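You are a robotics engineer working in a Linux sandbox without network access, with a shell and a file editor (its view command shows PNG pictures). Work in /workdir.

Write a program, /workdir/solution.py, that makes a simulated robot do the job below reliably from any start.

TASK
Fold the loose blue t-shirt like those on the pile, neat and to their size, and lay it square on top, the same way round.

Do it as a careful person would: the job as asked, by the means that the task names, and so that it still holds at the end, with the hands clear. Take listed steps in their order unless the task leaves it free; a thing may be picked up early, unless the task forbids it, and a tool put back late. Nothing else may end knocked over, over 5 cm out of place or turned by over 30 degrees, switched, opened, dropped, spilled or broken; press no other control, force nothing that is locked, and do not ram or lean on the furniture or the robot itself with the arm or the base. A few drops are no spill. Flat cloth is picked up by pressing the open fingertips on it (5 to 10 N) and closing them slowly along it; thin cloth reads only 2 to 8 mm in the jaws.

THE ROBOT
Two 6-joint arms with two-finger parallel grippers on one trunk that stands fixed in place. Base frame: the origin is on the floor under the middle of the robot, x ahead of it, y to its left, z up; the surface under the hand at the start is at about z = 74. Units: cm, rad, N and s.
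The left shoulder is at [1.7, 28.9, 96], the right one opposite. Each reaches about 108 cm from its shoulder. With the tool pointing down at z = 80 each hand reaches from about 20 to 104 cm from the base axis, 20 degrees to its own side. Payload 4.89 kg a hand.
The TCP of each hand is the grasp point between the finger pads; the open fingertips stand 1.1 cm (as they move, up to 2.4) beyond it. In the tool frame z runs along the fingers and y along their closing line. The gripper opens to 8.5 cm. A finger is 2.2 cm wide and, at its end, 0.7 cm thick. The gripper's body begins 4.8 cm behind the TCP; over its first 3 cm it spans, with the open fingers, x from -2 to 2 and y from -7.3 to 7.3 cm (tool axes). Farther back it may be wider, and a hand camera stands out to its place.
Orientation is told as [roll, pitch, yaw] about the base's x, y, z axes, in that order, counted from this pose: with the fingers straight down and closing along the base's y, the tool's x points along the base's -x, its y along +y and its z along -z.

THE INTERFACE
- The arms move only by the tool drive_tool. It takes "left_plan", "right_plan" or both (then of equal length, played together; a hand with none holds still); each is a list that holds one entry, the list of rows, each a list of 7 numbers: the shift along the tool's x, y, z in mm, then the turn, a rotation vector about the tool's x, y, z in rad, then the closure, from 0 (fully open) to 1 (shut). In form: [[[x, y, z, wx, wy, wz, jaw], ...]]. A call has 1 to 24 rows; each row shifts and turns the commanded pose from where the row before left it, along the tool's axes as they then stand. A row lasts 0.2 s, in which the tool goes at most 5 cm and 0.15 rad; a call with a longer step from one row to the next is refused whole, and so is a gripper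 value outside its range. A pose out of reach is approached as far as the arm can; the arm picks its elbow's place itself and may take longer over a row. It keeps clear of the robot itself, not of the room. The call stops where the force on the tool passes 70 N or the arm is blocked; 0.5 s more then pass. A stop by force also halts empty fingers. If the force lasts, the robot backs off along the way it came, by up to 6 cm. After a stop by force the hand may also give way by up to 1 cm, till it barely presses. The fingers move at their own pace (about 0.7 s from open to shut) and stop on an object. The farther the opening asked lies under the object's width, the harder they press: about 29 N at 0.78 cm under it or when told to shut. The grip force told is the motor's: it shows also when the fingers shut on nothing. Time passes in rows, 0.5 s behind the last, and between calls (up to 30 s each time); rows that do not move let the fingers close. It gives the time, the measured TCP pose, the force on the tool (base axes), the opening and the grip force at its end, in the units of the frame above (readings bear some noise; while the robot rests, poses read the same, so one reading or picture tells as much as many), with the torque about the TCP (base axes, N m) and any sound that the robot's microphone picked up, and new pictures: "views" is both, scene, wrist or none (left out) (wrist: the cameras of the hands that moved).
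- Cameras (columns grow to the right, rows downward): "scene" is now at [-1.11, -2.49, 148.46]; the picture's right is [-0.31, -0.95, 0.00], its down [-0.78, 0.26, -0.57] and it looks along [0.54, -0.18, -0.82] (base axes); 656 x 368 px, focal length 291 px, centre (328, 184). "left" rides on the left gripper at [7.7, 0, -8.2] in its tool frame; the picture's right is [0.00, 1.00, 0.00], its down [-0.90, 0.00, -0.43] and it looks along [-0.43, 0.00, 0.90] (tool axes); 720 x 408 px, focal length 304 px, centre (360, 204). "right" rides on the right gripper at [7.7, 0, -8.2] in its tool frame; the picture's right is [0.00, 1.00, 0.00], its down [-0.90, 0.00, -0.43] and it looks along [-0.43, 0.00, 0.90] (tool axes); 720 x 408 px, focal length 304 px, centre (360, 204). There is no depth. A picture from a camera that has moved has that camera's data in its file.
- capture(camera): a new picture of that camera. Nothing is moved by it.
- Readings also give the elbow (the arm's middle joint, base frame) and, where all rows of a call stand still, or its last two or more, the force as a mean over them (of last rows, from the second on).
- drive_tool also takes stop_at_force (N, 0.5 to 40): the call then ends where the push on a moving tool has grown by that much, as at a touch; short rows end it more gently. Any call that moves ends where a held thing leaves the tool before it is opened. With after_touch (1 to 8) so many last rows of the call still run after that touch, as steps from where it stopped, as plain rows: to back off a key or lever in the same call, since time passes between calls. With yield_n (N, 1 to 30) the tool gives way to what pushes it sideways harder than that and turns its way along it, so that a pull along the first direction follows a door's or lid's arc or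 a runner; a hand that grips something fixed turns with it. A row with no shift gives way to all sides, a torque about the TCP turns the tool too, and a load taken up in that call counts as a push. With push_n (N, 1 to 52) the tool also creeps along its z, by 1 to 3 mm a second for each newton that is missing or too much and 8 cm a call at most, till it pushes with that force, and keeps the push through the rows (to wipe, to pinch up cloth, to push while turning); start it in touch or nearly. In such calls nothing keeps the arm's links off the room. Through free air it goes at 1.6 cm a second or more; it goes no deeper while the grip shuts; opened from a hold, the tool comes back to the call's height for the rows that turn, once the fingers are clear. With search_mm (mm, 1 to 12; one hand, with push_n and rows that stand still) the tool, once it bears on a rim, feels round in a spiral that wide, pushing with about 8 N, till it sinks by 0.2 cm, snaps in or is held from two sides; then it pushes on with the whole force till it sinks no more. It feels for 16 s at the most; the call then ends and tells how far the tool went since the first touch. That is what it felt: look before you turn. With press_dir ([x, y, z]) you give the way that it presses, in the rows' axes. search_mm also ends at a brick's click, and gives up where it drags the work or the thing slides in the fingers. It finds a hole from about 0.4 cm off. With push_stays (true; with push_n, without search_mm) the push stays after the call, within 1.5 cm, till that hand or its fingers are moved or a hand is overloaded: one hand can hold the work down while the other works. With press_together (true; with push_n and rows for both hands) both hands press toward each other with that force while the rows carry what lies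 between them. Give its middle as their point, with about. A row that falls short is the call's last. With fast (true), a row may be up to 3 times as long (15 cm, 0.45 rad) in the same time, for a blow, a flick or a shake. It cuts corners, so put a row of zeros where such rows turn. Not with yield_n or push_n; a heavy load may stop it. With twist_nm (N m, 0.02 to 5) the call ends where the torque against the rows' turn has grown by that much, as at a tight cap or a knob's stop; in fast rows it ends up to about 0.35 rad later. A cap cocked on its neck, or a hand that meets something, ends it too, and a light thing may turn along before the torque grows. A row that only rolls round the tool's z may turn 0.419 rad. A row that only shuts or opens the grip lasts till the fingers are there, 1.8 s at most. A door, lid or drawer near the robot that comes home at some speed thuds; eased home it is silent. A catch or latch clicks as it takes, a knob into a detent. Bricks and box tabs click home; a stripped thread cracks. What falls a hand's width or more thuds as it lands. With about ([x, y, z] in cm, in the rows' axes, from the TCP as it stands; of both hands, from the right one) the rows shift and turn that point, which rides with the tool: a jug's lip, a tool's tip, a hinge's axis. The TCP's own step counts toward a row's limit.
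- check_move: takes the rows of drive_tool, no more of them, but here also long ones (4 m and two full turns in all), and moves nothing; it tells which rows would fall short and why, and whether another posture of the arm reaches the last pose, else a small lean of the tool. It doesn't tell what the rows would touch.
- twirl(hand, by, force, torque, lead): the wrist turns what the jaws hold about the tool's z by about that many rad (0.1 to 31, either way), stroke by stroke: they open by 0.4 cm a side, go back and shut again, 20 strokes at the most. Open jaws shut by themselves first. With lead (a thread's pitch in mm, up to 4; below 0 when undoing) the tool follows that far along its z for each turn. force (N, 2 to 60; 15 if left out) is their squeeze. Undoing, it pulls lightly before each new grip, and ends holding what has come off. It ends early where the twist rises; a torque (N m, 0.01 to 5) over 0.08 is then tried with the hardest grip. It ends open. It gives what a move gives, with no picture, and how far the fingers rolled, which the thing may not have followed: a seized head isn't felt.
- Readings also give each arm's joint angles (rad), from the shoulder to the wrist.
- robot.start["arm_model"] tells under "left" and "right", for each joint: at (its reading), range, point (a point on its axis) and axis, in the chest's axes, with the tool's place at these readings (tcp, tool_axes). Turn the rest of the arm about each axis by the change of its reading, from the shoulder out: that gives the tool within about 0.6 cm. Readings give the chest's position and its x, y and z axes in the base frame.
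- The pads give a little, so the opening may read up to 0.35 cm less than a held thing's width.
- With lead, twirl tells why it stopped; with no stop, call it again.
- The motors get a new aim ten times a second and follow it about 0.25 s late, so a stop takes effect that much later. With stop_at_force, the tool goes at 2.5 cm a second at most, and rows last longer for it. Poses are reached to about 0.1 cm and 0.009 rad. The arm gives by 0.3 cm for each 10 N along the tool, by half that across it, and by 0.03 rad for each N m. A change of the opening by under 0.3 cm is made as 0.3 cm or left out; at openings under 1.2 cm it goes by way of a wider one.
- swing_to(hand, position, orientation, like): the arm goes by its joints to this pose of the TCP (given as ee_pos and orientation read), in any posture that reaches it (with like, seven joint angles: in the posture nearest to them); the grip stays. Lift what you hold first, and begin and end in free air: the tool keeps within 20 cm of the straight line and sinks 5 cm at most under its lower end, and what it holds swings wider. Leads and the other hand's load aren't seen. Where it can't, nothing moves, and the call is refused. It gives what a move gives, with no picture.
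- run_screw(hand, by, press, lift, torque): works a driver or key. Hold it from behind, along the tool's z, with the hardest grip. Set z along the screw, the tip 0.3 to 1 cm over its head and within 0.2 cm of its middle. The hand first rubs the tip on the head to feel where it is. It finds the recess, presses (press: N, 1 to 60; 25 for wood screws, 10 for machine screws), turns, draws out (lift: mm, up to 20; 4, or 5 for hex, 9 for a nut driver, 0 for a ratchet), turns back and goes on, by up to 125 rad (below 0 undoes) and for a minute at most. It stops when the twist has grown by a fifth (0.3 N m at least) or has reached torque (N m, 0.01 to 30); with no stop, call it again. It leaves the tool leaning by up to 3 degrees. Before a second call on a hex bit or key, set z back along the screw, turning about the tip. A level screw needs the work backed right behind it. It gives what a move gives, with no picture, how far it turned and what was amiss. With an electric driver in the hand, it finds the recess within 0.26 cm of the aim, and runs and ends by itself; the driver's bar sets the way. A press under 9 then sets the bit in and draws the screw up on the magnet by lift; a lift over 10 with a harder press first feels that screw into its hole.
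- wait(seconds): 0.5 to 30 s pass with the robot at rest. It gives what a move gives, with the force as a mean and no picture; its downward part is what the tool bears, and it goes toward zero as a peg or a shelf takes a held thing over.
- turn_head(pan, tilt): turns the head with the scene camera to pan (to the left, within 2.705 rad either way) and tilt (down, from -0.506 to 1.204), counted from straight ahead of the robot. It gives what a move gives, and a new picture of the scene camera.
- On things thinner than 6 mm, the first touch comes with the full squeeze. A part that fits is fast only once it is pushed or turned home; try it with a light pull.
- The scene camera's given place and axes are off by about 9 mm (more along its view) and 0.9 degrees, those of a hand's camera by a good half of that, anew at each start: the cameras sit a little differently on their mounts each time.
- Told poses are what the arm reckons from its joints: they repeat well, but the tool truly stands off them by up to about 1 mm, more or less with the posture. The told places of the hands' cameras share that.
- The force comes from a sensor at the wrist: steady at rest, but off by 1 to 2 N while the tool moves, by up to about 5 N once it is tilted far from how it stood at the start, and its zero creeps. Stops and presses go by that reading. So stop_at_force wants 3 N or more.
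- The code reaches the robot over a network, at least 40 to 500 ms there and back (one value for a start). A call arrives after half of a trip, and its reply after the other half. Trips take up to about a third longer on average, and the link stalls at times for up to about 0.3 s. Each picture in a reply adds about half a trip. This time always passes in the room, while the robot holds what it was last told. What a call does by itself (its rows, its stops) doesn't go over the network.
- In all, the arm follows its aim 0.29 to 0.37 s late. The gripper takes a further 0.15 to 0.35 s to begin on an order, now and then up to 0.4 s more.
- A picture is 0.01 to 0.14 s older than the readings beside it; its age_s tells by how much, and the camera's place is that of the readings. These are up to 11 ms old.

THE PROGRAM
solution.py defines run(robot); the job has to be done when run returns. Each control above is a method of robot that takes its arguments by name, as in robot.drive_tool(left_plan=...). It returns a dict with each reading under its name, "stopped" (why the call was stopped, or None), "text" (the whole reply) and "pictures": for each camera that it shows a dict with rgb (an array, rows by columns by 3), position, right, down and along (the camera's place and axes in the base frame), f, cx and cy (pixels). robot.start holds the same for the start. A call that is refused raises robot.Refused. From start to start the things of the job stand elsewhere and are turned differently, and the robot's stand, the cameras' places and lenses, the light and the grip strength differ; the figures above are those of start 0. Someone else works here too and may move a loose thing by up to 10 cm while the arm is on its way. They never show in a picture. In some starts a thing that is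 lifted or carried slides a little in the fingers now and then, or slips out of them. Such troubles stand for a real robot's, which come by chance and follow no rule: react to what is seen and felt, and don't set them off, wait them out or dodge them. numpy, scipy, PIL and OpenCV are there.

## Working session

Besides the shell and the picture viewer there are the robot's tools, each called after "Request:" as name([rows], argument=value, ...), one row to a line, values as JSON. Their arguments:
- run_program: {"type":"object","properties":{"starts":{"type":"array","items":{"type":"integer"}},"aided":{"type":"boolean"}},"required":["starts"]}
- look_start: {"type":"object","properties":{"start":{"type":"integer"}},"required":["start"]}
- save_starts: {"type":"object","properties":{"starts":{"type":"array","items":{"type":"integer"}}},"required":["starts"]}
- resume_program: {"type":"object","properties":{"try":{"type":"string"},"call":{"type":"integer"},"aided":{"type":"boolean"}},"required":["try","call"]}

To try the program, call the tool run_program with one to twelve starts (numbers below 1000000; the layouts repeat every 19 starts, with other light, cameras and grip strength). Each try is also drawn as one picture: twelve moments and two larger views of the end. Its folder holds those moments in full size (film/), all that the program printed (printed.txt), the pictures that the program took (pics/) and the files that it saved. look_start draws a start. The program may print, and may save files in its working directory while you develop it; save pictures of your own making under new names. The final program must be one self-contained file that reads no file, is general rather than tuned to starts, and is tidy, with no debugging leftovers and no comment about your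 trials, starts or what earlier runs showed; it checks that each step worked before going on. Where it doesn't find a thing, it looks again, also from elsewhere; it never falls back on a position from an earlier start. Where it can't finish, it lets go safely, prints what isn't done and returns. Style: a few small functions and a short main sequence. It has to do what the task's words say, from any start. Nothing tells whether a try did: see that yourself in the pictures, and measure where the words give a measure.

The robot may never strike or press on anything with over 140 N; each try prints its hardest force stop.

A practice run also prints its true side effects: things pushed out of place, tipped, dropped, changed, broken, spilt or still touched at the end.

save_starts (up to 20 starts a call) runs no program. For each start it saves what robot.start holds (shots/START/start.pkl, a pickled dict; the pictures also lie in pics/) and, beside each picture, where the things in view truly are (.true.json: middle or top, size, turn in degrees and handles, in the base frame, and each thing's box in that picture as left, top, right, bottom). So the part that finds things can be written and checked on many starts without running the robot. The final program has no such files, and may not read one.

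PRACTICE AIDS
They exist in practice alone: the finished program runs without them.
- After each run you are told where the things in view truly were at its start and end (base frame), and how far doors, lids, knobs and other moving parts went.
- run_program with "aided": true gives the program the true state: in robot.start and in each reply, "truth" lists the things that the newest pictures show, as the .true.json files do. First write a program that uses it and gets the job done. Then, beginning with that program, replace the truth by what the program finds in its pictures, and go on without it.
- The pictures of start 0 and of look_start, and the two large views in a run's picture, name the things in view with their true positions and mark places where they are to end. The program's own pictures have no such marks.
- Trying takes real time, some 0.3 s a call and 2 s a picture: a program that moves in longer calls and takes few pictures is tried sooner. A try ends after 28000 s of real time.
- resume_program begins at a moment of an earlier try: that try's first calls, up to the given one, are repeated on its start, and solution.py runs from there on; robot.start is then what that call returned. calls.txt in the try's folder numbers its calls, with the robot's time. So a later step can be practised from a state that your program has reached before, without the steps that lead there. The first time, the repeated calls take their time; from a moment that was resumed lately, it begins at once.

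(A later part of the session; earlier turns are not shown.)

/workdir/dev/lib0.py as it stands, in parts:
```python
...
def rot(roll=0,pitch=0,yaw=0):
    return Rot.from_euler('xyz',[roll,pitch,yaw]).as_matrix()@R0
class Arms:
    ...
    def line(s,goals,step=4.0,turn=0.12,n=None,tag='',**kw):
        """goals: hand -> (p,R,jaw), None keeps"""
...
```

Request:
run_program(starts=[0], aided=true)

```text
start 0: the program ran to its end; ended at 29 s after 9 calls; force stops 0; side effects: club tee is still touched; picture: runs/002_start0/film.png
truly, at the start (base frame, cm): blue t-shirt middle [59.1, -13.7, 74.2], its own corners (two of the hem, then the upper outer ends) [[30.8, 0.8, 74.2], [35.9, -35.3, 74.3], [75.5, -39.1, 74.3], [67.8, 15.3, 74.3]], the middle of its top edge [81.3, -10.5, 74.2], 100% lying open; folded blue t-shirt middle [46.0, -52.5, 77.1], turned -66.0 degrees; folded blue t-shirt middle [46.8, -51.6, 75.0], turned -69.0 degrees; puncture caddy middle [49.0, 38.5, 75.5], turned -90.0 degrees
truly, at the end (base frame, cm): blue t-shirt middle [55.4, -14.0, 110.1], its own corners (two of the hem, then the upper outer ends) [[48.4, -0.3, 84.5], [54.5, -32.7, 86.7], [60.5, -27.8, 114.5], [57.4, 3.0, 114.8]], the middle of its top edge [61.3, -11.6, 125.5], 17% lying open
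orque: [0.02, -0.01, -0.01]
right_gripper_width: 4.24
right_finger_force: 0.5
right_joint angles: [0.077, 0.859, 0.0, 1.346, 2.206, 1.574, -0.059]
right_elbow: [38.01, -38.81, 123.81]
right joints allow a turn about the tool's z of: [2.967, -2.967]
chest position: [0.0, -0.01, 96.0]
chest axes: [[1.0, 0.0, 0.0001], [0.0, 1.0, 0.0], [-0.0001, 0.0, 1.0]]
head pan, tilt: [-0.321, 0.967]
stopped in row 6 (right hand): the force on the tool changed by as much as was asked; the commanded pose now lies on the row's line, as far along as the tool got
pinch t=19.8 stop None l p[76.3   3.21 76.71] o[-0.01 -0.05  0.14] F[-0.4 -1.7  1.2] w0.36 g22 | r p[ 78.59 -23.01  76.51] o[-0.   -0.01  0.14] F[1.3 1.3 6.2] w0.33 g29
t: 19.8
left_ee_pos: [76.3, 3.21, 76.71]
left_orientation: [-0.011, -0.052, 0.141]
left_contact_force: [-0.4, -1.7, 1.2]
left_mean force: [-0.22, -1.11, 1.34]
left_ft_torque: [0.01, -0.1, 0.03]
left_gripper_width: 0.36
left_finger_force: 21.6
left_joint angles: [0.342, 0.949, 0.0, 1.169, 2.169, 1.587, 0.483]
left_elbow: [38.29, 29.81, 120.71]
right_ee_pos: [78.59, -23.01, 76.51]
right_orientation: [-0.003, -0.005, 0.138]
right_contact_force: [1.3, 1.3, 6.2]
right_mean force: [-0.45, 1.02, 7.3]
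right_ft_torque: [0.03, 0.01, -0.01]
right_gripper_width: 0.33
right_finger_force: 29.0
right_joint angles: [0.077, 0.857, 0.0, 1.347, 2.21, 1.573, -0.061]
right_elbow: [38.01, -38.81, 123.81]
right joints allow a turn about the tool's z of: [2.967, -2.967]
chest position: [-0.01, -0.01, 96.0]
chest axes: [[1.0, 0.0, 0.0002], [0.0, 1.0, 0.0], [-0.0002, 0.0, 1.0]]
head pan, tilt: [-0.321, 0.967]
real 63.86342906951904
lift t=21.6 stop None l p[76.31  3.18 86.68] o[-0.01 -0.05  0.14] F[-0.5 -1.3 -0.3] w0.36 g21 | r p[ 78.56 -23.01  86.21] o[-0.   -0.    0.14] F[ 0.1  1.3 -0.6] w0.33 g29
lift t=24.9 stop None l p[ 66.37   1.75 106.65] o[-0.01 -0.05  0.14] F[ 0.4 -1.4 -0.2] w0.36 g22 | r p[ 68.81 -24.44 106.21] o[-0.   -0.    0.14] F[ 0.1  1.8 -0.5] w0.33 g29
lift t=29.4 stop None l p[ 56.43   0.31 128.63] o[-0.01 -0.05  0.14] F[ 0.4 -1.5 -0.4] w0.36 g22 | r p[ 58.99 -25.75 128.32] o[-0.   -0.    0.14] F[-0.3  1.3 -0.8] w0.33 g28
[{'name': 'blue t-shirt', 'centre': [55.4, -14.0, 110.1], 'corners': [[48.5, -0.3, 84.5], [53.7, -32.1, 86.7], [62.1, -25.8, 126.9], [57.4, 3.0, 114.8]], 'top_z': 127.8, 'own_corners': [[48.5, -0.3, 84.5], [54.7, -32.7, 86.6], [60.5, -27.9, 114.5], [57.4, 3.0, 114.8]], 'lies_open': 0.17, 'neck': [61.3, -11.6, 125.4]}]
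real 108.4603705406189
```

```bash
cd /workdir; ls -R runs/002_start0; cat runs/002_start0/calls.txt | cut -c1-300; grep -v -E "^(left|right|chest|head|t:)" runs/002_start0/printed.txt | cut -c1-400
```

```text
runs/002_start0:
calls.txt
film
film.png
pics
printed.txt
solution.py

runs/002_start0/film:
00_0s.png
01_3s.png
02_3s.png
03_7s.png
04_12s.png
05_20s.png
06_20s.png
07_22s.png
08_25s.png
09_29s.png
10_29s.png
11_29s.png

runs/002_start0/pics:
000_left.json
000_left.png
000_right.json
000_right.png
000_scene.json
000_scene.png
001_left.json
001_left.png
001_right.json
001_right.png
001_scene.json
001_scene.png
002_left.json
002_left.png
002_right.json
002_right.png
002_scene.json
002_scene.png
004_left.json
004_left.png
007_right.json
007_right.png
009_left.json
009_left.png
009_right.json
009_right.png
009_scene.json
009_scene.png
010_left.json
010_left.png
010_right.json
010_right.png
010_scene.json
010_scene.png
011_left.json
011_left.png
011_right.json
011_right.png
011_scene.json
011_scene.png
1 2.5 s drive_tool
2 6.8 s drive_tool
3 8.7 s drive_tool
4 12.4 s drive_tool
5 14.3 s drive_tool
6 19.8 s drive_tool
7 21.6 s drive_tool
8 24.9 s drive_tool
9 29.4 s drive_tool
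[{'name': 'blue t-shirt', 'centre': [59.1, -13.7, 74.2], 'corners': [[30.8, 0.8, 74.2], [35.9, -35.3, 74.3], [75.5, -39.1, 74.3], [67.8, 15.3, 74.3]], 'top_z': 74.8, 'own_corners': [[30.8, 0.8, 74.2], [35.9, -35.3, 74.3], [75.5, -39.1, 74.3], [67.8, 15.3, 74.3]], 'lies_open': 1.0, 'neck': [81.3, -10.5, 74.2]}, {'name': 'folded blue t-shirt', 'centre': [46.0, -52.5, 77.1], 'size': [21.5, 24.4, 2.1]
look t=2.5 stop None l p[ 60.5   -8.26 111.43] o[-0.    0.39 -0.  ] F[-0.7 -0.5 -1.6] w8.52 g0 | r p[ 49.97 -52.48 100.02] o[-0.    0.44 -0.  ] F[ 0.8 -0.9 -1.9] w8.52 g0
{'position': array([ 56.42,  -8.25, 121.84]), 'right': array([ 0.,  1., -0.]), 'down': array([ 1.  , -0.  ,  0.06]), 'along': array([ 0.06, -0.  , -1.  ]), 'f': 303.5, 'cx': 360.0, 'cy': 204.0, 'age_s': 0.11}
above t=6.8 stop None l p[76.17  3.3  78.19] o[-0.01 -0.05  0.14] F[ 0.  -0.1  0.1] w4.28 g0 | r p[ 78.55 -23.09  77.93] o[-0.   -0.    0.14] F[-0.5 -0.4 -0.1] w4.24 g0
touch t=8.7 stop stopped in row 6 (left hand): the force on the tool changed by as much as was asked; the commanded pose now lies on the row's line, as far along as the tool got l p[76.32  3.27 76.47] o[-0.01 -0.05  0.14] F[-0.4  0.6  1.3] w4.28 g0 | r p[ 78.58 -23.06  78.03] o[-0.   -0.    0.14] F[-0.1  0.1 -0.1] w4.24 g0
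stopped in row 6 (left hand): the force on the tool changed by as much as was asked; the commanded pose now lies on the row's line, as far along as the tool got
pinch t=12.4 stop None l p[76.3   3.25 76.65] o[-0.01 -0.05  0.14] F[ 0.1 -1.7  6.2] w0.36 g22 | r p[ 78.57 -23.07  78.04] o[-0.   -0.    0.14] F[0.  0.3 0.3] w4.24 g0
touch t=14.3 stop stopped in row 6 (right hand): the force on the tool changed by as much as was asked; the commanded pose now lies on the row's line, as far along as the tool got l p[76.3   3.21 76.69] o[-0.01 -0.05  0.14] F[-0.4 -0.6  1.9] w0.36 g22 | r p[ 78.56 -23.06  76.35] o[-0.   -0.    0.14] F[-0.3 -0.3  1.6] w4.24 g0
stopped in row 6 (right hand): the force on the tool changed by as much as was asked; the commanded pose now lies on the row's line, as far along as the tool got
pinch t=19.8 stop None l p[76.3   3.21 76.71] o[-0.01 -0.05  0.14] F[-0.4 -1.7  1.2] w0.36 g22 | r p[ 78.59 -23.01  76.51] o[-0.   -0.01  0.14] F[1.3 1.3 6.2] w0.33 g29
real 63.86342906951904
lift t=21.6 stop None l p[76.31  3.18 86.68] o[-0.01 -0.05  0.14] F[-0.5 -1.3 -0.3] w0.36 g21 | r p[ 78.56 -23.01  86.21] o[-0.   -0.    0.14] F[ 0.1  1.3 -0.6] w0.33 g29
lift t=24.9 stop None l p[ 66.37   1.75 106.65] o[-0.01 -0.05  0.14] F[ 0.4 -1.4 -0.2] w0.36 g22 | r p[ 68.81 -24.44 106.21] o[-0.   -0.    0.14] F[ 0.1  1.8 -0.5] w0.33 g29
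lift t=29.4 stop None l p[ 56.43   0.31 128.63] o[-0.01 -0.05  0.14] F[ 0.4 -1.5 -0.4] w0.36 g22 | r p[ 58.99 -25.75 128.32] o[-0.   -0.    0.14] F[-0.3  1.3 -0.8] w0.33 g28
[{'name': 'blue t-shirt', 'centre': [55.4, -14.0, 110.1], 'corners': [[48.5, -0.3, 84.5], [53.7, -32.1, 86.7], [62.1, -25.8, 126.9], [57.4, 3.0, 114.8]], 'top_z': 127.8, 'own_corners': [[48.5, -0.3, 84.5], [54.7, -32.7, 86.6], [60.5, -27.9, 114.5], [57.4, 3.0, 114.8]], 'lies_open': 0.17, 'neck': [61.3, -11.6, 125.4]}]
real 108.4603705406189
```

View /workdir/runs/002_start0/film.png

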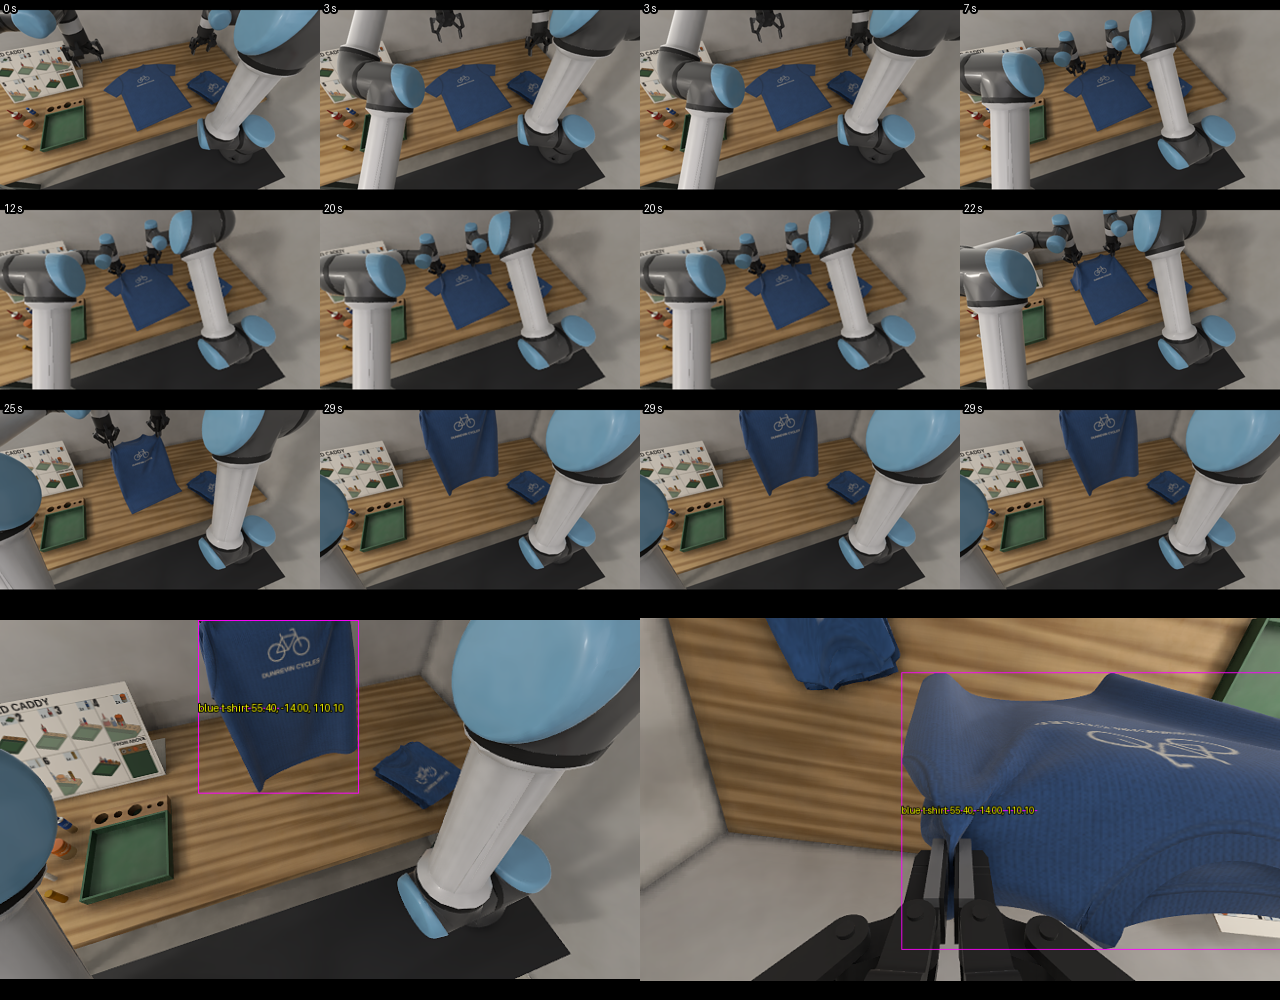

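```bash
cd /workdir; sed -n 2,26p runs/002_start0/printed.txt | cut -c1-500; cd runs/002_start0/pics; python3 -c "
import cv2,numpy as np
f=lambda n:cv2.imread(n+'.png')
cv2.imwrite('/workdir/my/a.png',np.vstack([np.hstack([f('001_left'),f('001_right')]),np.hstack([f('002_left'),f('004_left')]),np.hstack([f('009_left'),f('011_left')])]))"
```

```text
look t=2.5 stop None l p[ 60.5   -8.26 111.43] o[-0.    0.39 -0.  ] F[-0.7 -0.5 -1.6] w8.52 g0 | r p[ 49.97 -52.48 100.02] o[-0.    0.44 -0.  ] F[ 0.8 -0.9 -1.9] w8.52 g0
t: 2.5
left_ee_pos: [60.5, -8.26, 111.43]
left_orientation: [-0.002, 0.387, -0.002]
left_contact_force: [-0.7, -0.5, -1.6]
left_ft_torque: [0.07, 0.02, -0.01]
left_gripper_width: 8.52
left_finger_force: 0.2
left_joint angles: [0.503, 1.018, 0.0, 0.051, 0.726, 1.388, 0.469]
left_elbow: [37.4, 24.0, 118.31]
left hand out of reach, approached as far as the arm can: row 7 (row 7: joint 3 at its end (1 is at the shoulder); short by 2.8 cm and 0.052 rad)
right_ee_pos: [49.97, -52.48, 100.02]
right_orientation: [-0.002, 0.438, -0.003]
right_contact_force: [0.8, -0.9, -1.9]
right_ft_torque: [0.11, 0.26, -0.01]
right_gripper_width: 8.52
right_finger_force: 0.1
right_joint angles: [-0.436, 0.168, 0.0, 1.716, 1.482, 1.751, -0.396]
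right_elbow: [12.7, -44.4, 137.91]
left joints allow a turn about the tool's z of: [3.491, -2.443]
right joints allow a turn about the tool's z of: [3.316, -2.618]
chest position: [0.0, -0.01, 96.0]
chest axes: [[1.0, 0.0, 0.0], [0.0, 1.0, 0.0], [0.0, 0.0, 1.0]]
head pan, tilt: [-0.321, 0.967]
{'position': array([ 56.42,  -8.25, 121.84]), 'right': array([ 0.,  1., -0.]), 'down': array([ 1.  , -0.  ,  0.06]), 'along': array([ 0.06, -0.  , -1.  ]), 'f': 303.5, 'cx': 360.0, 'cy': 204.0, 'age_s': 0.11}
```

View /workdir/my/a.png

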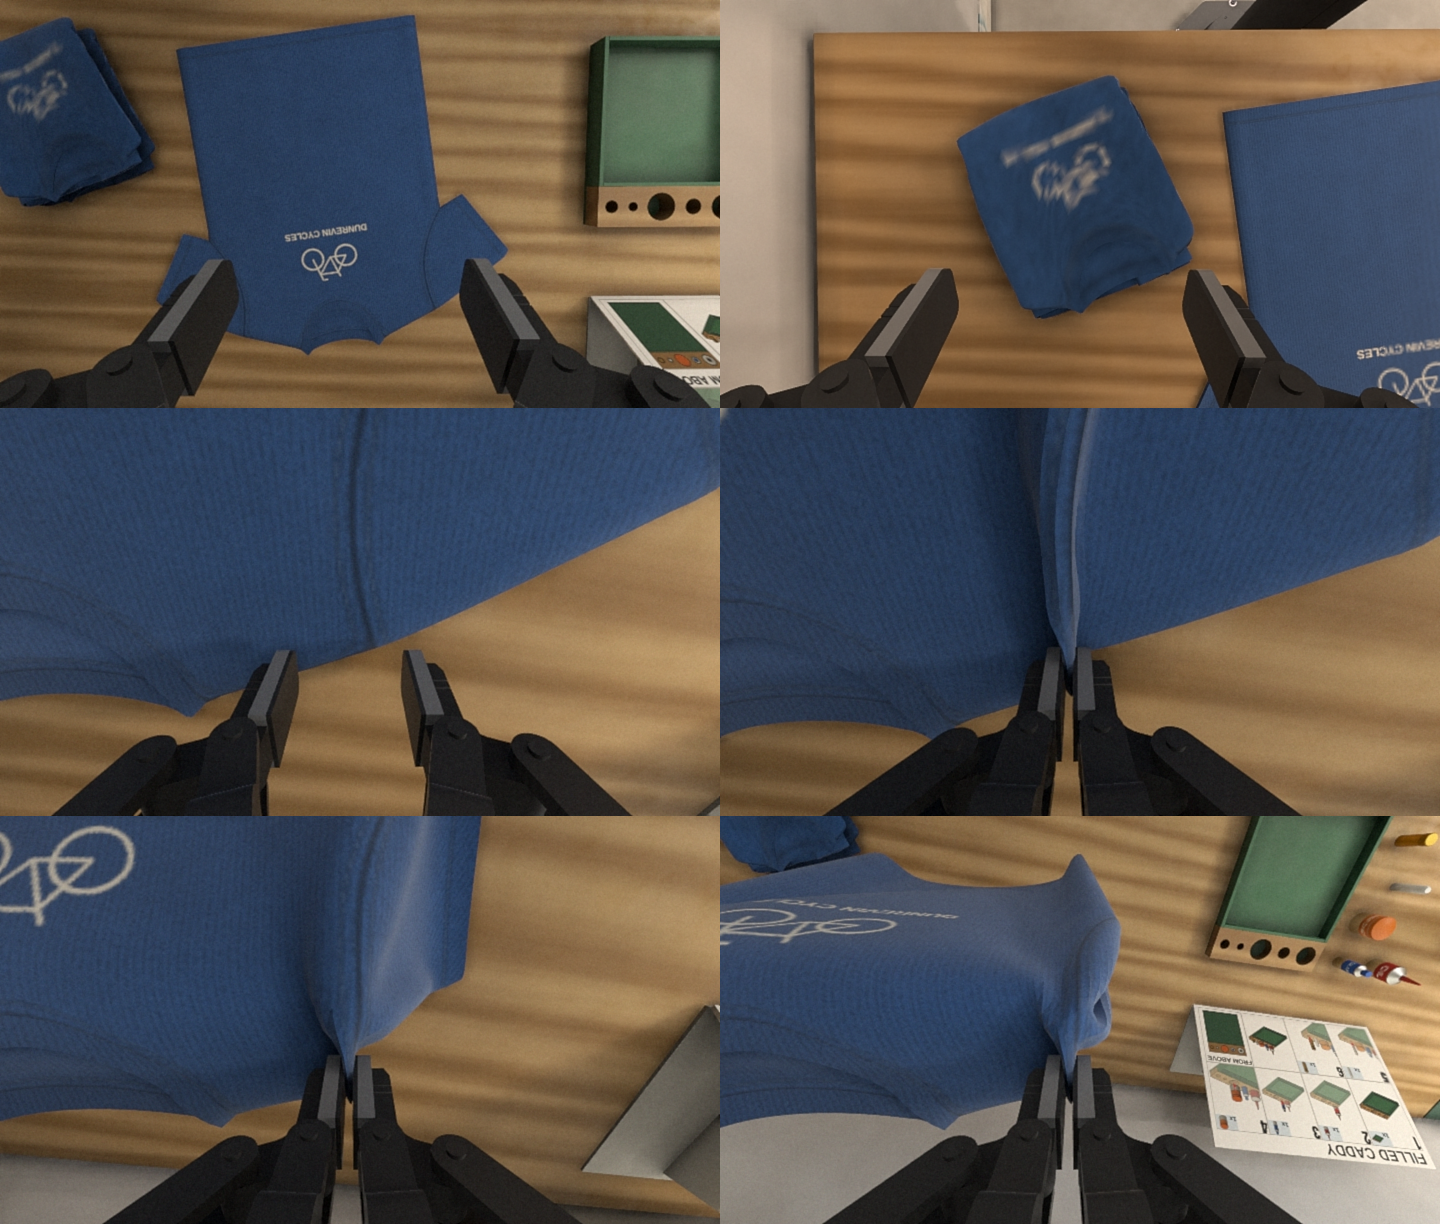

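```bash
cd /workdir; cat > dev/util.py <<'EOF'
import numpy as np, cv2, json, pickle
def loadpic(path):
    p=json.load(open(path+'.json'))
    p={k:(np.array(v) if isinstance(v,list) else v) for k,v in p.items()}
    p['rgb']=cv2.imread(path+'.png')[:,:,::-1].copy()
    return p
def project(p,X):
    d=np.asarray(X,float)-p['position']
    z=d@p['along']
    return np.stack([p['cx']+p['f']*(d@p['right'])/z,p['cy']+p['f']*(d@p['down'])/z],-1)
def ortho(p,o,yaw,z,ur,vr,res=0.1):
    u=np.array([np.cos(yaw),np.sin(yaw)]); v=np.array([-u[1],u[0]])
    U,V=np.meshgrid(np.arange(ur[1],ur[0],-res),np.arange(vr[1],vr[0],-res),indexing='ij')
    X=np.dstack([o[0]+U*u[0]+V*v[0],o[1]+U*u[1]+V*v[1],np.full(U.shape,z)])
    px=project(p,X).astype(np.float32)
    return cv2.remap(p['rgb'],px[...,0]-.5,px[...,1]-.5,cv2.INTER_LINEAR)
def grid(im,ur,vr,res=0.1,step=5):
    im=im.copy()
    ov=im.copy()
    for a in range(int(np.ceil(ur[0]/step))*step,int(ur[1])+1,step):
        r=int(round((ur[1]-a)/res)); cv2.line(ov,(0,r),(im.shape[1],r),(255,255,255),1); cv2.putText(im,str(a),(2,r-2),0,.4,(255,255,0),1);cv2.putText(ov,str(a),(2,r-2),0,.4,(255,255,0),1)
    for a in range(int(np.ceil(vr[0]/step))*step,int(vr[1])+1,step):
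        c=int(round((vr[1]-a)/res)); cv2.line(ov,(c,0),(c,im.shape[0]),(255,255,255),1); cv2.putText(im,str(a),(c+2,12),0,.4,(255,255,0),1);cv2.putText(ov,str(a),(c+2,12),0,.4,(255,255,0),1)
    return cv2.addWeighted(im,.8,ov,.2,0)
def save(n,im): cv2.imwrite('/workdir/my/'+n+'.png',np.ascontiguousarray(im[:,:,::-1]))
EOF
cat > dev/kin.py <<'EOF'
import numpy as np,pickle
from scipy.spatial.transform import Rotation as Rot
M=pickle.load(open('/workdir/shots/0/start.pkl','rb'))['arm_model']
def fk(h,q):
    m=M[h]; R=np.eye(3); t=np.zeros(3); pts=[];axs=[]
    for i in range(7):
        a=np.array(m['axis'][i]); p=np.array(m['point'][i])
        pts.append(R@p+t); axs.append(R@a)
        Ri=Rot.from_rotvec(a*(q[i]-m['at'][i])).as_matrix()
        t=t+R@(p-Ri@p); R=R@Ri
    off=np.array([0,0,96.])
    return R@np.array(m['tcp'])+t+off,R@np.array(m['tool_axes']).T,np.array(pts)+off,np.array(axs)
def ik(h,p,Rg,q=None):
    m=M[h]; q=np.array(m['at'] if q is None else q,float); lo,hi=np.array(m['range']).T
    for it in range(150):
        P,R,pts,axs=fk(h,q)
        e=np.r_[p-P,20*Rot.from_matrix(Rg@R.T).as_rotvec()]
        if np.linalg.norm(e)<0.02: break
        J=np.vstack([np.cross(axs,P-pts).T,20*axs.T])
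        dq=J.T@np.linalg.solve(J@J.T+4*np.eye(6),e)
        q=np.clip(q+dq*min(1,0.3/np.abs(dq).max()),lo,hi)
    return q,np.linalg.norm(e)
EOF
cd dev; python3 -c "
from util import *
p=loadpic('../runs/002_start0/pics/001_left')
a=grid(ortho(p,(33.35,-17.25),np.radians(8),74.4,(-5,56),(-34,34)),(-5,56),(-34,34))
p=loadpic('../runs/002_start0/pics/001_right')
b=grid(ortho(p,(46,-52.5),np.radians(24),77.8,(-15.25,15.25),(-17,17),.05),(-15.25,15.25),(-17,17),.05)
save('a',np.hstack([a[:610],b[:610]]))
from kin import *
from lib0 import rot
for h in ('left','right'):
  for z in (76.5,100,125):
    out=[]
    for y in range(-60,41,10):
        yy=y if h=='left' else y
        best=None
        for x in range(100,10,-2):
            if ik(h,np.array([x,yy,z]),rot(0,0,0))[1]<0.1: best=x;break
        out.append((y,best))
    print(h,z,out)
  break
"

```

```text
left 76.5 [(-60, None), (-50, 16), (-40, 48), (-30, 64), (-20, 74), (-10, 82), (0, 88), (10, 92), (20, 94), (30, 96), (40, 98)]
left 100 [(-60, None), (-50, None), (-40, 36), (-30, 56), (-20, 68), (-10, 76), (0, 82), (10, 86), (20, 90), (30, 92), (40, 92)]
left 125 [(-60, None), (-50, None), (-40, None), (-30, 18), (-20, 44), (-10, 56), (0, 66), (10, 70), (20, 74), (30, 78), (40, 78)]
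```

View /workdir/my/a.png

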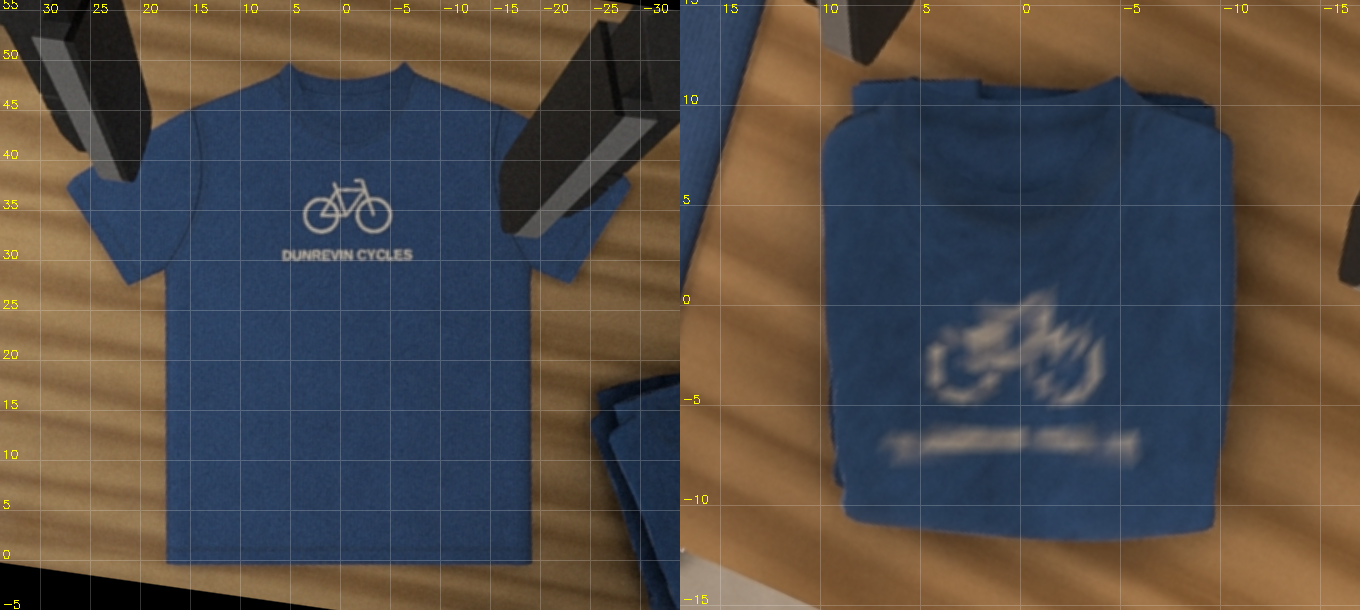

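```bash
cd /workdir; cat > dev/lib0.py <<'EOF'
import numpy as np, cv2, time
from scipy.spatial.transform import Rotation as Rot
np.set_printoptions(precision=2,suppress=True,linewidth=200)
R0=np.diag([-1.,1.,-1.])
HANDS=('left','right')
Z=np.array([0,0,1.])
def rot(roll=0,pitch=0,yaw=0):
    return Rot.from_euler('xyz',[roll,pitch,yaw]).as_matrix()@R0
def about(axis,a): return Rot.from_rotvec(np.asarray(axis,float)*a).as_matrix()
class Arms:
    def __init__(s,robot):
        s.r=robot; s.last=robot.start; s.t0=time.time(); s.n=0
        s.jaw={h:float(np.clip(1-robot.start[h+'_gripper_width']/8.5,0,1)) for h in HANDS}
        for h in HANDS:
            if s.jaw[h]>0.88: s.jaw[h]=1.0
        s.sync()
    def sync(s):
        s.p={h:np.array(s.last[h+'_ee_pos'],float) for h in HANDS}
        s.R={h:rot(*s.last[h+'_orientation']) for h in HANDS}
    def log(s,tag=''):
        l=s.last; s.n+=1
        print(s.n,tag,'t=%.1f/%.0f'%(l['t'],time.time()-s.t0),' | '.join('%s p%s o%s F%s w%.2f'%(h[0],np.array(l[h+'_ee_pos']).round(1),np.array(l[h+'_orientation']),np.array(l[h+'_contact_force']),l[h+'_gripper_width']) for h in HANDS),flush=True)
        for line in l['text'].split('\n'):
            if not any(line.startswith(k) for k in ('t:','left_','right_','chest','head','left joints','right joints')): print('    >',line[:200])
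    def play(s,paths,tag='',**kw):
        """paths: hand -> list of (p,R,jaw), one a row"""
        n=len(next(iter(paths.values())))
        views=kw.pop('views',None)
        for i in range(0,n,24):
            plans={}
            for h,path in paths.items():
                rows=[]
                for p,R,j in path[i:i+24]:
                    d=s.R[h].T@(np.array(p)-s.p[h])*10
                    w=Rot.from_matrix(s.R[h].T@R).as_rotvec()
                    rows.append([*map(float,d),*map(float,w),float(np.clip(j,0,1))])
                    s.p[h]=np.array(p,float); s.R[h]=R; s.jaw[h]=j
                plans[h+'_plan']=[rows]
            k=dict(kw)
            if views and i+24>=n: k['views']=views
            s.last=s.r.drive_tool(**plans,**k)
            s.log(tag)
            if s.last['stopped']: break
        s.sync()
        return s.last
    def go(s,*legs,step=4.0,turn=0.12,n=1,tag='',**kw):
        """legs: dicts hand -> (p,R,jaw), None keeps"""
        hs=[h for h in HANDS if any(h in g for g in legs)]
        cur={h:(s.p[h],s.R[h],s.jaw[h]) for h in hs}
        paths={h:[] for h in hs}
        for g in legs:
            m=g.get('n',n); G={}
            for h in hs:
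                p,R,j=[c if x is None else x for x,c in zip(g.get(h,(None,None,None)),cur[h])]
                p=np.array(p,float)
                w=Rot.from_matrix(cur[h][1].T@R).as_rotvec()
                G[h]=(p,R,j,w)
                m=max(m,int(np.ceil(np.linalg.norm(p-cur[h][0])/g.get('step',step))),int(np.ceil(np.linalg.norm(w)/turn)))
            for h in hs:
                p0,Ra,j0=cur[h]; p,R,j,w=G[h]
                paths[h]+=[(p0+(p-p0)*t,Ra@Rot.from_rotvec(w*t).as_matrix(),j0+(j-j0)*t) for t in np.arange(1,m+1)/m]
                cur[h]=(p,R,j)
        return s.play(paths,tag=tag,**kw)
    def cap(s,cam):
        r=s.r.capture(camera=cam); s.n+=1; return r
def thing(rep,name):
    t=rep['truth']
    return [x for x in t if x['name']==name]
TIP=2.4
def tip_pose(tip,R,jaw=None): return (np.array(tip)-R[:,2]*TIP,R,jaw)
def pinch(A,P,R,jaw=0.6,force=7,z=74.3,views=None):
    A.go({h:([*P[h][:2],z+7],R[h],jaw) for h in P},{h:([*P[h][:2],z+2.6],R[h],jaw) for h in P},tag='above',views=views)
    A.go({**{h:(None,None,None) for h in P},'n':5},{**{h:(None,None,1.0) for h in P},'n':8},push_n=force,tag='pinch')
def show(rep):
    for t in thing(rep,'blue t-shirt'): print('TRUTH',t)
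EOF
cat > dev/e2.py <<'EOF'
def side_under(A,o,u,v,sg,d=6):
    yaw=np.arctan2(u[1],u[0]); far,near=('left','right') if sg>0 else ('right','left')
    P={far:o+u*45+v*sg*10,near:o+u*2+v*sg*10}
    R={h:rot(0,0,yaw) for h in P}
    pinch(A,P,R)
    st={far:u*0.3,near:-u*0.3}
    def at(out,h,tilt):
        return {k:tip_pose([*(P[k]+st[k]+v*sg*out)[:2],74+h],about(u,-sg*tilt)@R[k]) for k in P}
    A.go(at(0,3,0),at(-14,22,0),{'n':3},step=2.5,tag='lift',views='both')
    A.go(at(-4,13,0.3),step=2,tag='lay',views='both')
    A.go(at(d-3,3,0.6),at(d,1.5,0.6),step=2,tag='lay',views='both')
    A.go({**{h:(None,None,0.65) for h in P},'n':3},{'n':2},{h:(A.p[h]+v*sg*4+Z*2,None,None) for h in P},{h:(A.p[h]+v*sg*4+Z*15,R[h],None) for h in P},step=2.5,tag='release',views='both')
    show(A.last)
    return o+v*sg*d
def run(robot):
    A=Arms(robot)
    sh=thing(robot.start,'blue t-shirt')[0]; pl=thing(robot.start,'folded blue t-shirt')[0]
    c=np.array(sh['own_corners']); hem=(c[0]+c[1])/2; neck=np.array(sh['neck'])
    u=(neck-hem); u[2]=0; u/=np.linalg.norm(u); v=np.array([-u[1],u[0],0]); yaw=np.arctan2(u[1],u[0])
    o=side_under(A,hem,u,v,-1)
    m=o+u*30
    A.go({'left':([40,30,100],rot(),None),'right':([m[0],m[1],108],rot(0,0.44,0),1)},views='both',tag='look')
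    show(A.last)
EOF
cat dev/lib0.py dev/e2.py > solution.py
```

```text
(no output)
```

Request:
run_program(starts=[0], aided=true)

```text
start 0: the program ran to its end; ended at 26 s after 7 calls; force stops 0; side effects: none; picture: runs/003_start0/film.png
truly, at the start (base frame, cm): blue t-shirt middle [59.1, -13.7, 74.2], its own corners (two of the hem, then the upper outer ends) [[30.8, 0.8, 74.2], [35.9, -35.3, 74.3], [75.5, -39.1, 74.3], [67.8, 15.3, 74.3]], the middle of its top edge [81.3, -10.5, 74.2], 100% lying open; folded blue t-shirt middle [46.0, -52.5, 77.1], turned -66.0 degrees; folded blue t-shirt middle [46.8, -51.6, 75.0], turned -69.0 degrees; puncture caddy middle [49.0, 38.5, 75.5], turned -90.0 degrees
truly, at the end (base frame, cm): blue t-shirt middle [59.0, -13.8, 74.5], its own corners (two of the hem, then the upper outer ends) [[31.2, -2.1, 74.2], [35.0, -25.5, 74.2], [73.7, -25.1, 74.1], [68.2, 12.4, 74.2]], the middle of its top edge [81.5, -13.5, 74.2], 79% lying open; puncture caddy middle [49.0, 38.5, 75.5], turned -90.0 degrees; valve case middle [38.5, 55.0, 76.8], turned -90.0 degrees; tyre chalk middle [45.5, 58.5, 77.3], turned -90.0 degrees; patch tin middle [52.5, 56.0, 76.8], turned -90.0 degrees; glue tube middle [60.5, 56.0, 78.0], turned -90.0 degrees
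1 above t=3.8/3 l p[ 36.7 -26.9  76.9] o[ 0.   -0.    0.14] F[ 0.1 -0.3  0.1] w3.45 | r p[ 79.3 -20.9  76.8] o[0.   0.01 0.14] F[ 0.5 -0.1  0.5] w3.41
2 pinch t=13.3/66 l p[ 36.7 -26.9  76.6] o[-0.01 -0.    0.14] F[ 0.4 -1.3  7.3] w0.36 | r p[ 79.4 -20.9  76.5] o[-0.    0.    0.14] F[-2.  -0.3  7.9] w0.40
3 lift t=15.3/83 l p[ 35.7 -22.3  85.4] o[0.01 0.   0.14] F[ 0.   0.  -0.8] w0.36 | r p[ 78.7 -15.3  86.6] o[-0.    0.    0.14] F[-0.8 -0.3 -0.4] w0.40
    > left hand out of reach, approached as far as the arm can: row 6 (row 6: the arm would meet the other arm; short by 1.5 cm and 0.0 rad)
4 lay t=16.4/94 l p[ 35.8 -22.5  86.1] o[0.05 0.   0.14] F[ 1.1 -0.2 -0.8] w0.36 | r p[ 78.9 -16.1  87.6] o[0.1  0.   0.14] F[-0.6 -0.2 -1. ] w0.40
    > left hand out of reach, approached as far as the arm can: row 1 (row 1: the arm would meet the other arm; short by 0.8 cm and 0.052 rad)
5 lay t=18.4/106 l p[ 36.4 -27.   82.4] o[0.33 0.01 0.14] F[ 1.2  0.1 -0.7] w0.36 | r p[ 79.7 -21.3  82.6] o[0.39 0.   0.14] F[-0.3 -1.2 -1.4] w0.36
    > left hand out of reach, approached as far as the arm can: row 4 (row 4: the arm would meet the other arm; short by 0.6 cm and 0.035 rad)
6 release t=21.4/114 l p[ 36.5 -27.3  82.5] o[0.34 0.   0.14] F[ 0.2 -0.1 -0.9] w3.00 | r p[ 79.9 -23.3  83.6] o[0.39 0.   0.14] F[-0.1 -0.7 -1.8] w2.96
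    > left hand out of reach, approached as far as the arm can: row 6 (row 6: the arm would meet the other arm; short by 2.0 cm and 0.0 rad)
TRUTH {'name': 'blue t-shirt', 'centre': [59.0, -13.8, 74.5], 'corners': [[31.2, -2.1, 74.2], [35.4, -30.0, 75.9], [81.4, -23.4, 75.3], [68.2, 12.4, 74.2]], 'top_z': 76.2, 'own_corners': [[31.2, -2.1, 74.2], [35.0, -25.5, 74.2], [73.7, -25.1, 74.1], [68.2, 12.4, 74.2]], 'lies_open': 0.79, 'neck': [81.5, -13.5, 74.2]}
7 look t=25.5/117 l p[39.7 30.1 99.8] o[-0.01 -0.    0.01] F[-0.4 -0.3 -0.1] w3.00 | r p[ 64.  -18.9 108. ] o[ 0.    0.44 -0.  ] F[ 0.6 -1.5 -1.7] w0.00
TRUTH {'name': 'blue t-shirt', 'centre': [59.0, -13.8, 74.5], 'corners': [[31.2, -2.1, 74.2], [35.4, -30.0, 75.9], [81.4, -23.4, 75.3], [68.2, 12.4, 74.2]], 'top_z': 76.2, 'own_corners': [[31.2, -2.1, 74.2], [35.0, -25.5, 74.2], [73.7, -25.1, 74.1], [68.2, 12.4, 74.2]], 'lies_open': 0.79, 'neck': [81.5, -13.5, 74.2]}
```

```bash
cd /workdir; cat > dev/mont.py <<'EOF'
import sys,glob,cv2,numpy as np
def mont(files,cols=3,out='a',w=640):
    ims=[]
    for f in files:
        im=cv2.imread(f); im=cv2.resize(im,(w,int(w*0.565)),interpolation=cv2.INTER_AREA)
        cv2.putText(im,f.split('/')[-1][:-4],(5,18),0,.6,(0,255,255),2); ims.append(im)
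    while len(ims)%cols: ims.append(ims[0]*0)
    cv2.imwrite('/workdir/my/%s.png'%out,np.vstack([np.hstack(ims[i:i+cols]) for i in range(0,len(ims),cols)]))
if __name__=='__main__':
    d=glob.glob('/workdir/runs/%s_*'%sys.argv[1])[0]
    fs=[]
    for pat in sys.argv[3:]: fs+=sorted(glob.glob(d+'/pics/'+pat+'.png'))
    mont(fs,int(sys.argv[2]))
EOF
ls runs/003_start0/pics | grep png | tr '\n' ' '; python3 dev/mont.py 003 3 '00[38]*' '009*' 
```

```text
000_left.png 000_right.png 000_scene.png 004_left.png 004_right.png 004_scene.png 005_left.png 005_right.png 005_scene.png 006_left.png 006_right.png 006_scene.png 007_left.png 007_right.png 007_scene.png 008_left.png 008_right.png 008_scene.png 
```

View /workdir/my/a.png

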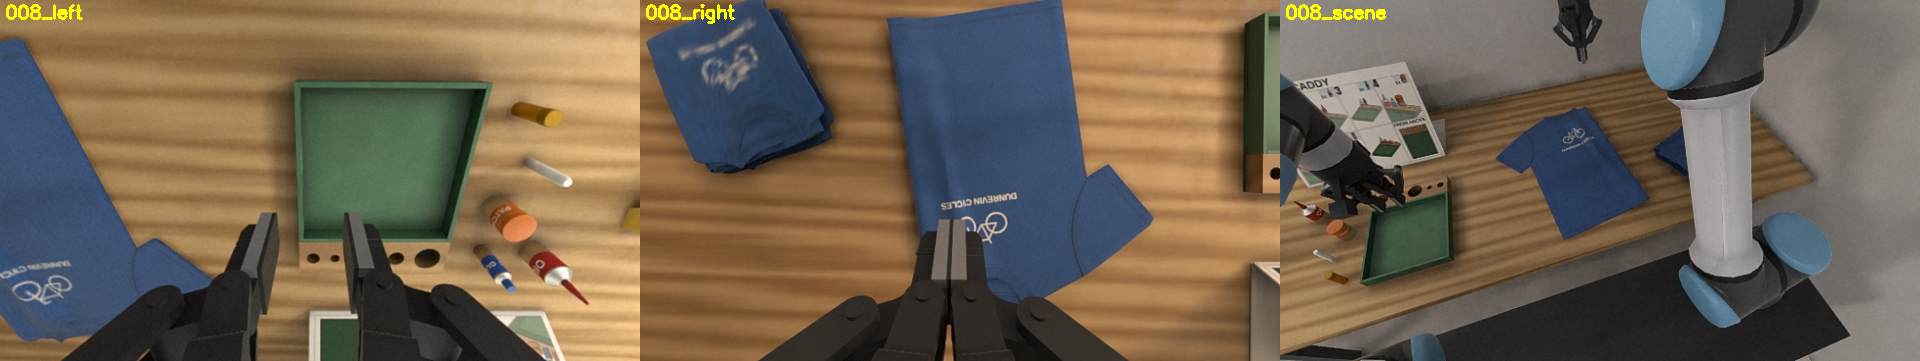

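```bash
cd /workdir/dev; cat >> kin.py <<'EOF'
def skeleton(h,q):
    P,R,pts,axs=fk(h,q)
    off=pts[1]-pts[0]
    top=P-R[:,2]*24.2
    chain=[pts[1],pts[3]+off,pts[3],pts[4],pts[5],top,P-R[:,2]*6]
    out=[];lab=[]
    for k,(a,b) in enumerate(zip(chain,chain[1:])):
        for t in np.linspace(0,1,12): out.append(a+(b-a)*t); lab.append(['upper','elbow','fore','w1','w2','tool'][k])
    cam=P+R@np.array([7.7,0,-8.2]); out.append(cam); lab.append('cam')
    return np.array(out),lab
def clear(pl,Rl,pr,Rr):
    ql,el=ik('left',np.array(pl,float),Rl); qr,er=ik('right',np.array(pr,float),Rr)
    a,la=skeleton('left',ql); b,lb=skeleton('right',qr)
    D=np.linalg.norm(a[:,None]-b[None],axis=2); i,j=np.unravel_index(D.argmin(),D.shape)
    return round(D.min(),1),la[i],lb[j],round(el,1),round(er,1)
EOF
python3 -c "
from kin import *
from lib0 import rot
print(clear([35.7,-22.3,85.4],rot(0,0,.14),[78.7,-15.3,86.6],rot(0,0,.14)))
print(clear([35.8,-22.5,86.1],rot(.05,0,.14),[78.9,-16.1,87.6],rot(.1,0,.14)))
print(clear([36.4,-27,82.4],rot(.33,0,.14),[79.7,-21.3,82.6],rot(.39,0,.14)))
print(clear([36.5,-27.3,82.5],rot(.34,0,.14),[79.9,-23.3,83.6],rot(.39,0,.14)))
print('far=left')
for y in (-20,-10,0,10,20):
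  for z in (76.5,97):
    print(y,z,[clear([xf,y+5,z],rot(0,0,.14),[xf-38,y,z],rot(0,0,.14)) for xf in (70,76,82)])
print('far=right')
for y in (-20,-10,0,10,20):
  for z in (76.5,97):
    print(y,z,[clear([xf-38,y,z],rot(0,0,.14),[xf,y+5,z],rot(0,0,.14)) for xf in (70,76,82)])
" | sed 's/np.float64//g'
```

```text
((12.7), 'w2', 'upper', (0.0), (0.0))
((12.2), 'w2', 'upper', (0.0), (0.0))
((9.3), 'w1', 'upper', (0.0), (0.0))
((9.5), 'w1', 'upper', (0.0), (0.0))
far=left
-20 76.5 [((30.6), 'cam', 'tool', (0.0), (0.0)), ((30.0), 'upper', 'w2', (0.0), (0.0)), ((28.0), 'cam', 'tool', (8.5), (0.0))]
-20 97 [((30.6), 'cam', 'tool', (0.0), (0.0)), ((29.1), 'upper', 'tool', (4.7), (0.0)), ((28.1), 'cam', 'tool', (17.0), (0.0))]
-10 76.5 [((30.6), 'w1', 'w2', (0.0), (0.0)), ((28.3), 'upper', 'w2', (0.0), (0.0)), ((25.5), 'upper', 'w2', (0.0), (0.0))]
-10 97 [((27.1), 'upper', 'w2', (0.0), (0.0)), ((25.6), 'upper', 'w2', (0.0), (0.0)), ((23.7), 'upper', 'tool', (2.0), (0.0))]
0 76.5 [((27.8), 'upper', 'w2', (0.0), (0.0)), ((26.7), 'upper', 'w2', (0.0), (0.0)), ((24.1), 'upper', 'w2', (0.0), (0.0))]
0 97 [((23.5), 'upper', 'w2', (0.0), (0.0)), ((21.8), 'upper', 'w2', (0.0), (0.0)), ((20.5), 'upper', 'w2', (0.0), (0.0))]
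10 76.5 [((23.4), 'upper', 'w2', (0.0), (0.0)), ((23.7), 'upper', 'w2', (0.0), (0.0)), ((22.7), 'upper', 'w2', (0.0), (0.0))]
10 97 [((19.4), 'upper', 'w2', (0.0), (0.0)), ((18.3), 'upper', 'w2', (0.0), (0.0)), ((16.8), 'upper', 'w2', (0.0), (0.0))]
20 76.5 [((18.9), 'upper', 'w2', (0.0), (0.0)), ((20.4), 'upper', 'w2', (0.0), (0.0)), ((20.5), 'upper', 'w2', (0.0), (0.0))]
20 97 [((15.2), 'upper', 'w2', (0.0), (0.0)), ((15.2), 'upper', 'w2', (0.0), (0.0)), ((13.8), 'upper', 'w2', (0.0), (0.0))]
far=right
-20 76.5 [((18.4), 'w2', 'upper', (0.0), (0.0)), ((19.1), 'w2', 'upper', (0.0), (0.0)), ((18.3), 'w2', 'upper', (0.0), (0.0))]
-20 97 [((13.7), 'w2', 'upper', (0.0), (0.0)), ((12.8), 'w2', 'upper', (0.0), (0.0)), ((10.3), 'w2', 'upper', (0.0), (0.0))]
-10 76.5 [((21.4), 'w2', 'upper', (0.0), (0.0)), ((20.8), 'w2', 'upper', (0.0), (0.0)), ((18.2), 'w2', 'upper', (0.0), (0.0))]
-10 97 [((15.8), 'w2', 'upper', (0.0), (0.0)), ((13.8), 'w2', 'upper', (0.0), (0.0)), ((12.4), 'w2', 'upper', (0.0), (0.0))]
0 76.5 [((23.7), 'w2', 'upper', (0.0), (0.0)), ((21.0), 'w2', 'upper', (0.0), (0.0)), ((17.1), 'w2', 'upper', (0.0), (0.0))]
0 97 [((17.9), 'w2', 'upper', (0.0), (0.0)), ((16.3), 'w2', 'upper', (0.0), (0.0)), ((12.4), 'cam', 'upper', (0.0), (2.0))]
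10 76.5 [((24.0), 'w2', 'upper', (0.0), (0.0)), ((20.6), 'w2', 'upper', (0.0), (0.0)), ((20.4), 'tool', 'upper', (0.0), (8.5))]
10 97 [((21.0), 'tool', 'upper', (0.0), (0.0)), ((18.3), 'cam', 'upper', (0.0), (4.7)), ((18.4), 'cam', 'upper', (0.0), (16.9))]
20 76.5 [((24.5), 'tool', 'upper', (0.0), (0.5)), ((26.1), 'tool', 'cam', (0.0), (14.0)), ((23.2), 'tool', 'w1', (0.0), (25.0))]
20 97 [((24.7), 'cam', 'upper', (0.0), (11.2)), ((25.1), 'cam', 'upper', (0.0), (21.3)), ((24.1), 'tool', 'w1', (0.0), (30.7))]
```

```bash
cd /workdir; python3 - <<'EOF'
s=open('dev/lib0.py').read()
s=s.replace("""    A.go({**{h:(None,None,None) for h in P},'n':5},{**{h:(None,None,1.0) for h in P},'n':8},push_n=force,tag='pinch')""",
"""    A.go({**{h:(None,None,None) for h in P},'n':3},{**{h:(None,None,0.84) for h in P},'n':3},{h:(None,None,1.0) for h in P},push_n=force,tag='pinch')""")
s+='''
def look(A,m,yaw=0,z=108):
    A.go({'left':([45,25,100],rot(),None)},step=4.8,tag='park')
    A.go({'right':([m[0],m[1],z],rot(0,0.44,yaw),1)},step=4.8,turn=0.145,views='both',tag='look')
    show(A.last)
def frame(sh):
    c=np.array(sh['own_corners']); hem=(c[0]+c[1])/2; neck=np.array(sh['neck'])
    u=(neck-hem); u[2]=0; u/=np.linalg.norm(u); v=np.array([-u[1],u[0],0])
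    return hem,u,v
'''
open('dev/lib0.py','w').write(s)
EOF
cat > dev/e2.py <<'EOF'
def side_under(A,o,u,v,sg,d=6,tilt=0.0):
    yaw=np.arctan2(u[1],u[0]); far,near=('left','right')
    P={far:o+u*42+v*sg*10,near:o+u*4+v*sg*10}
    R={h:rot(0,0,yaw) for h in P}
    pinch(A,P,R)
    st={far:u*0.3,near:-u*0.3}
    def at(out,h,tilt):
        return {k:tip_pose([*(P[k]+st[k]+v*sg*out)[:2],74+h],about(u,-sg*tilt)@R[k]) for k in P}
    A.go(at(0,3,0),at(-14,22,0),{'n':3},step=2.5,tag='lift',views='both')
    A.go(at(-4,13,tilt/2),step=2,tag='lay',views='both')
    A.go(at(d-3,3,tilt),at(d,1.0,tilt),step=2,tag='lay',views='wrist')
    A.go({**{h:(None,None,0.65) for h in P},'n':1},{'n':1},{h:(A.p[h]+v*sg*2+Z*3,None,None) for h in P},{h:(A.p[h]+v*sg*2+Z*15,R[h],None) for h in P},step=3,tag='release',views='both')
    show(A.last)
def run(robot):
    A=Arms(robot)
    sh=thing(robot.start,'blue t-shirt')[0]; pl=thing(robot.start,'folded blue t-shirt')[0]
    hem,u,v=frame(sh)
    side_under(A,hem,u,v,1,d=12)
    sh=thing(A.last,'blue t-shirt')[0]
    o=np.array(sh['neck'])-u*48.4
    side_under(A,o,u,v,-1,d=6)
    look(A,o+u*26)
EOF
cat dev/lib0.py dev/e2.py > solution.py
```

```text
(no output)
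```

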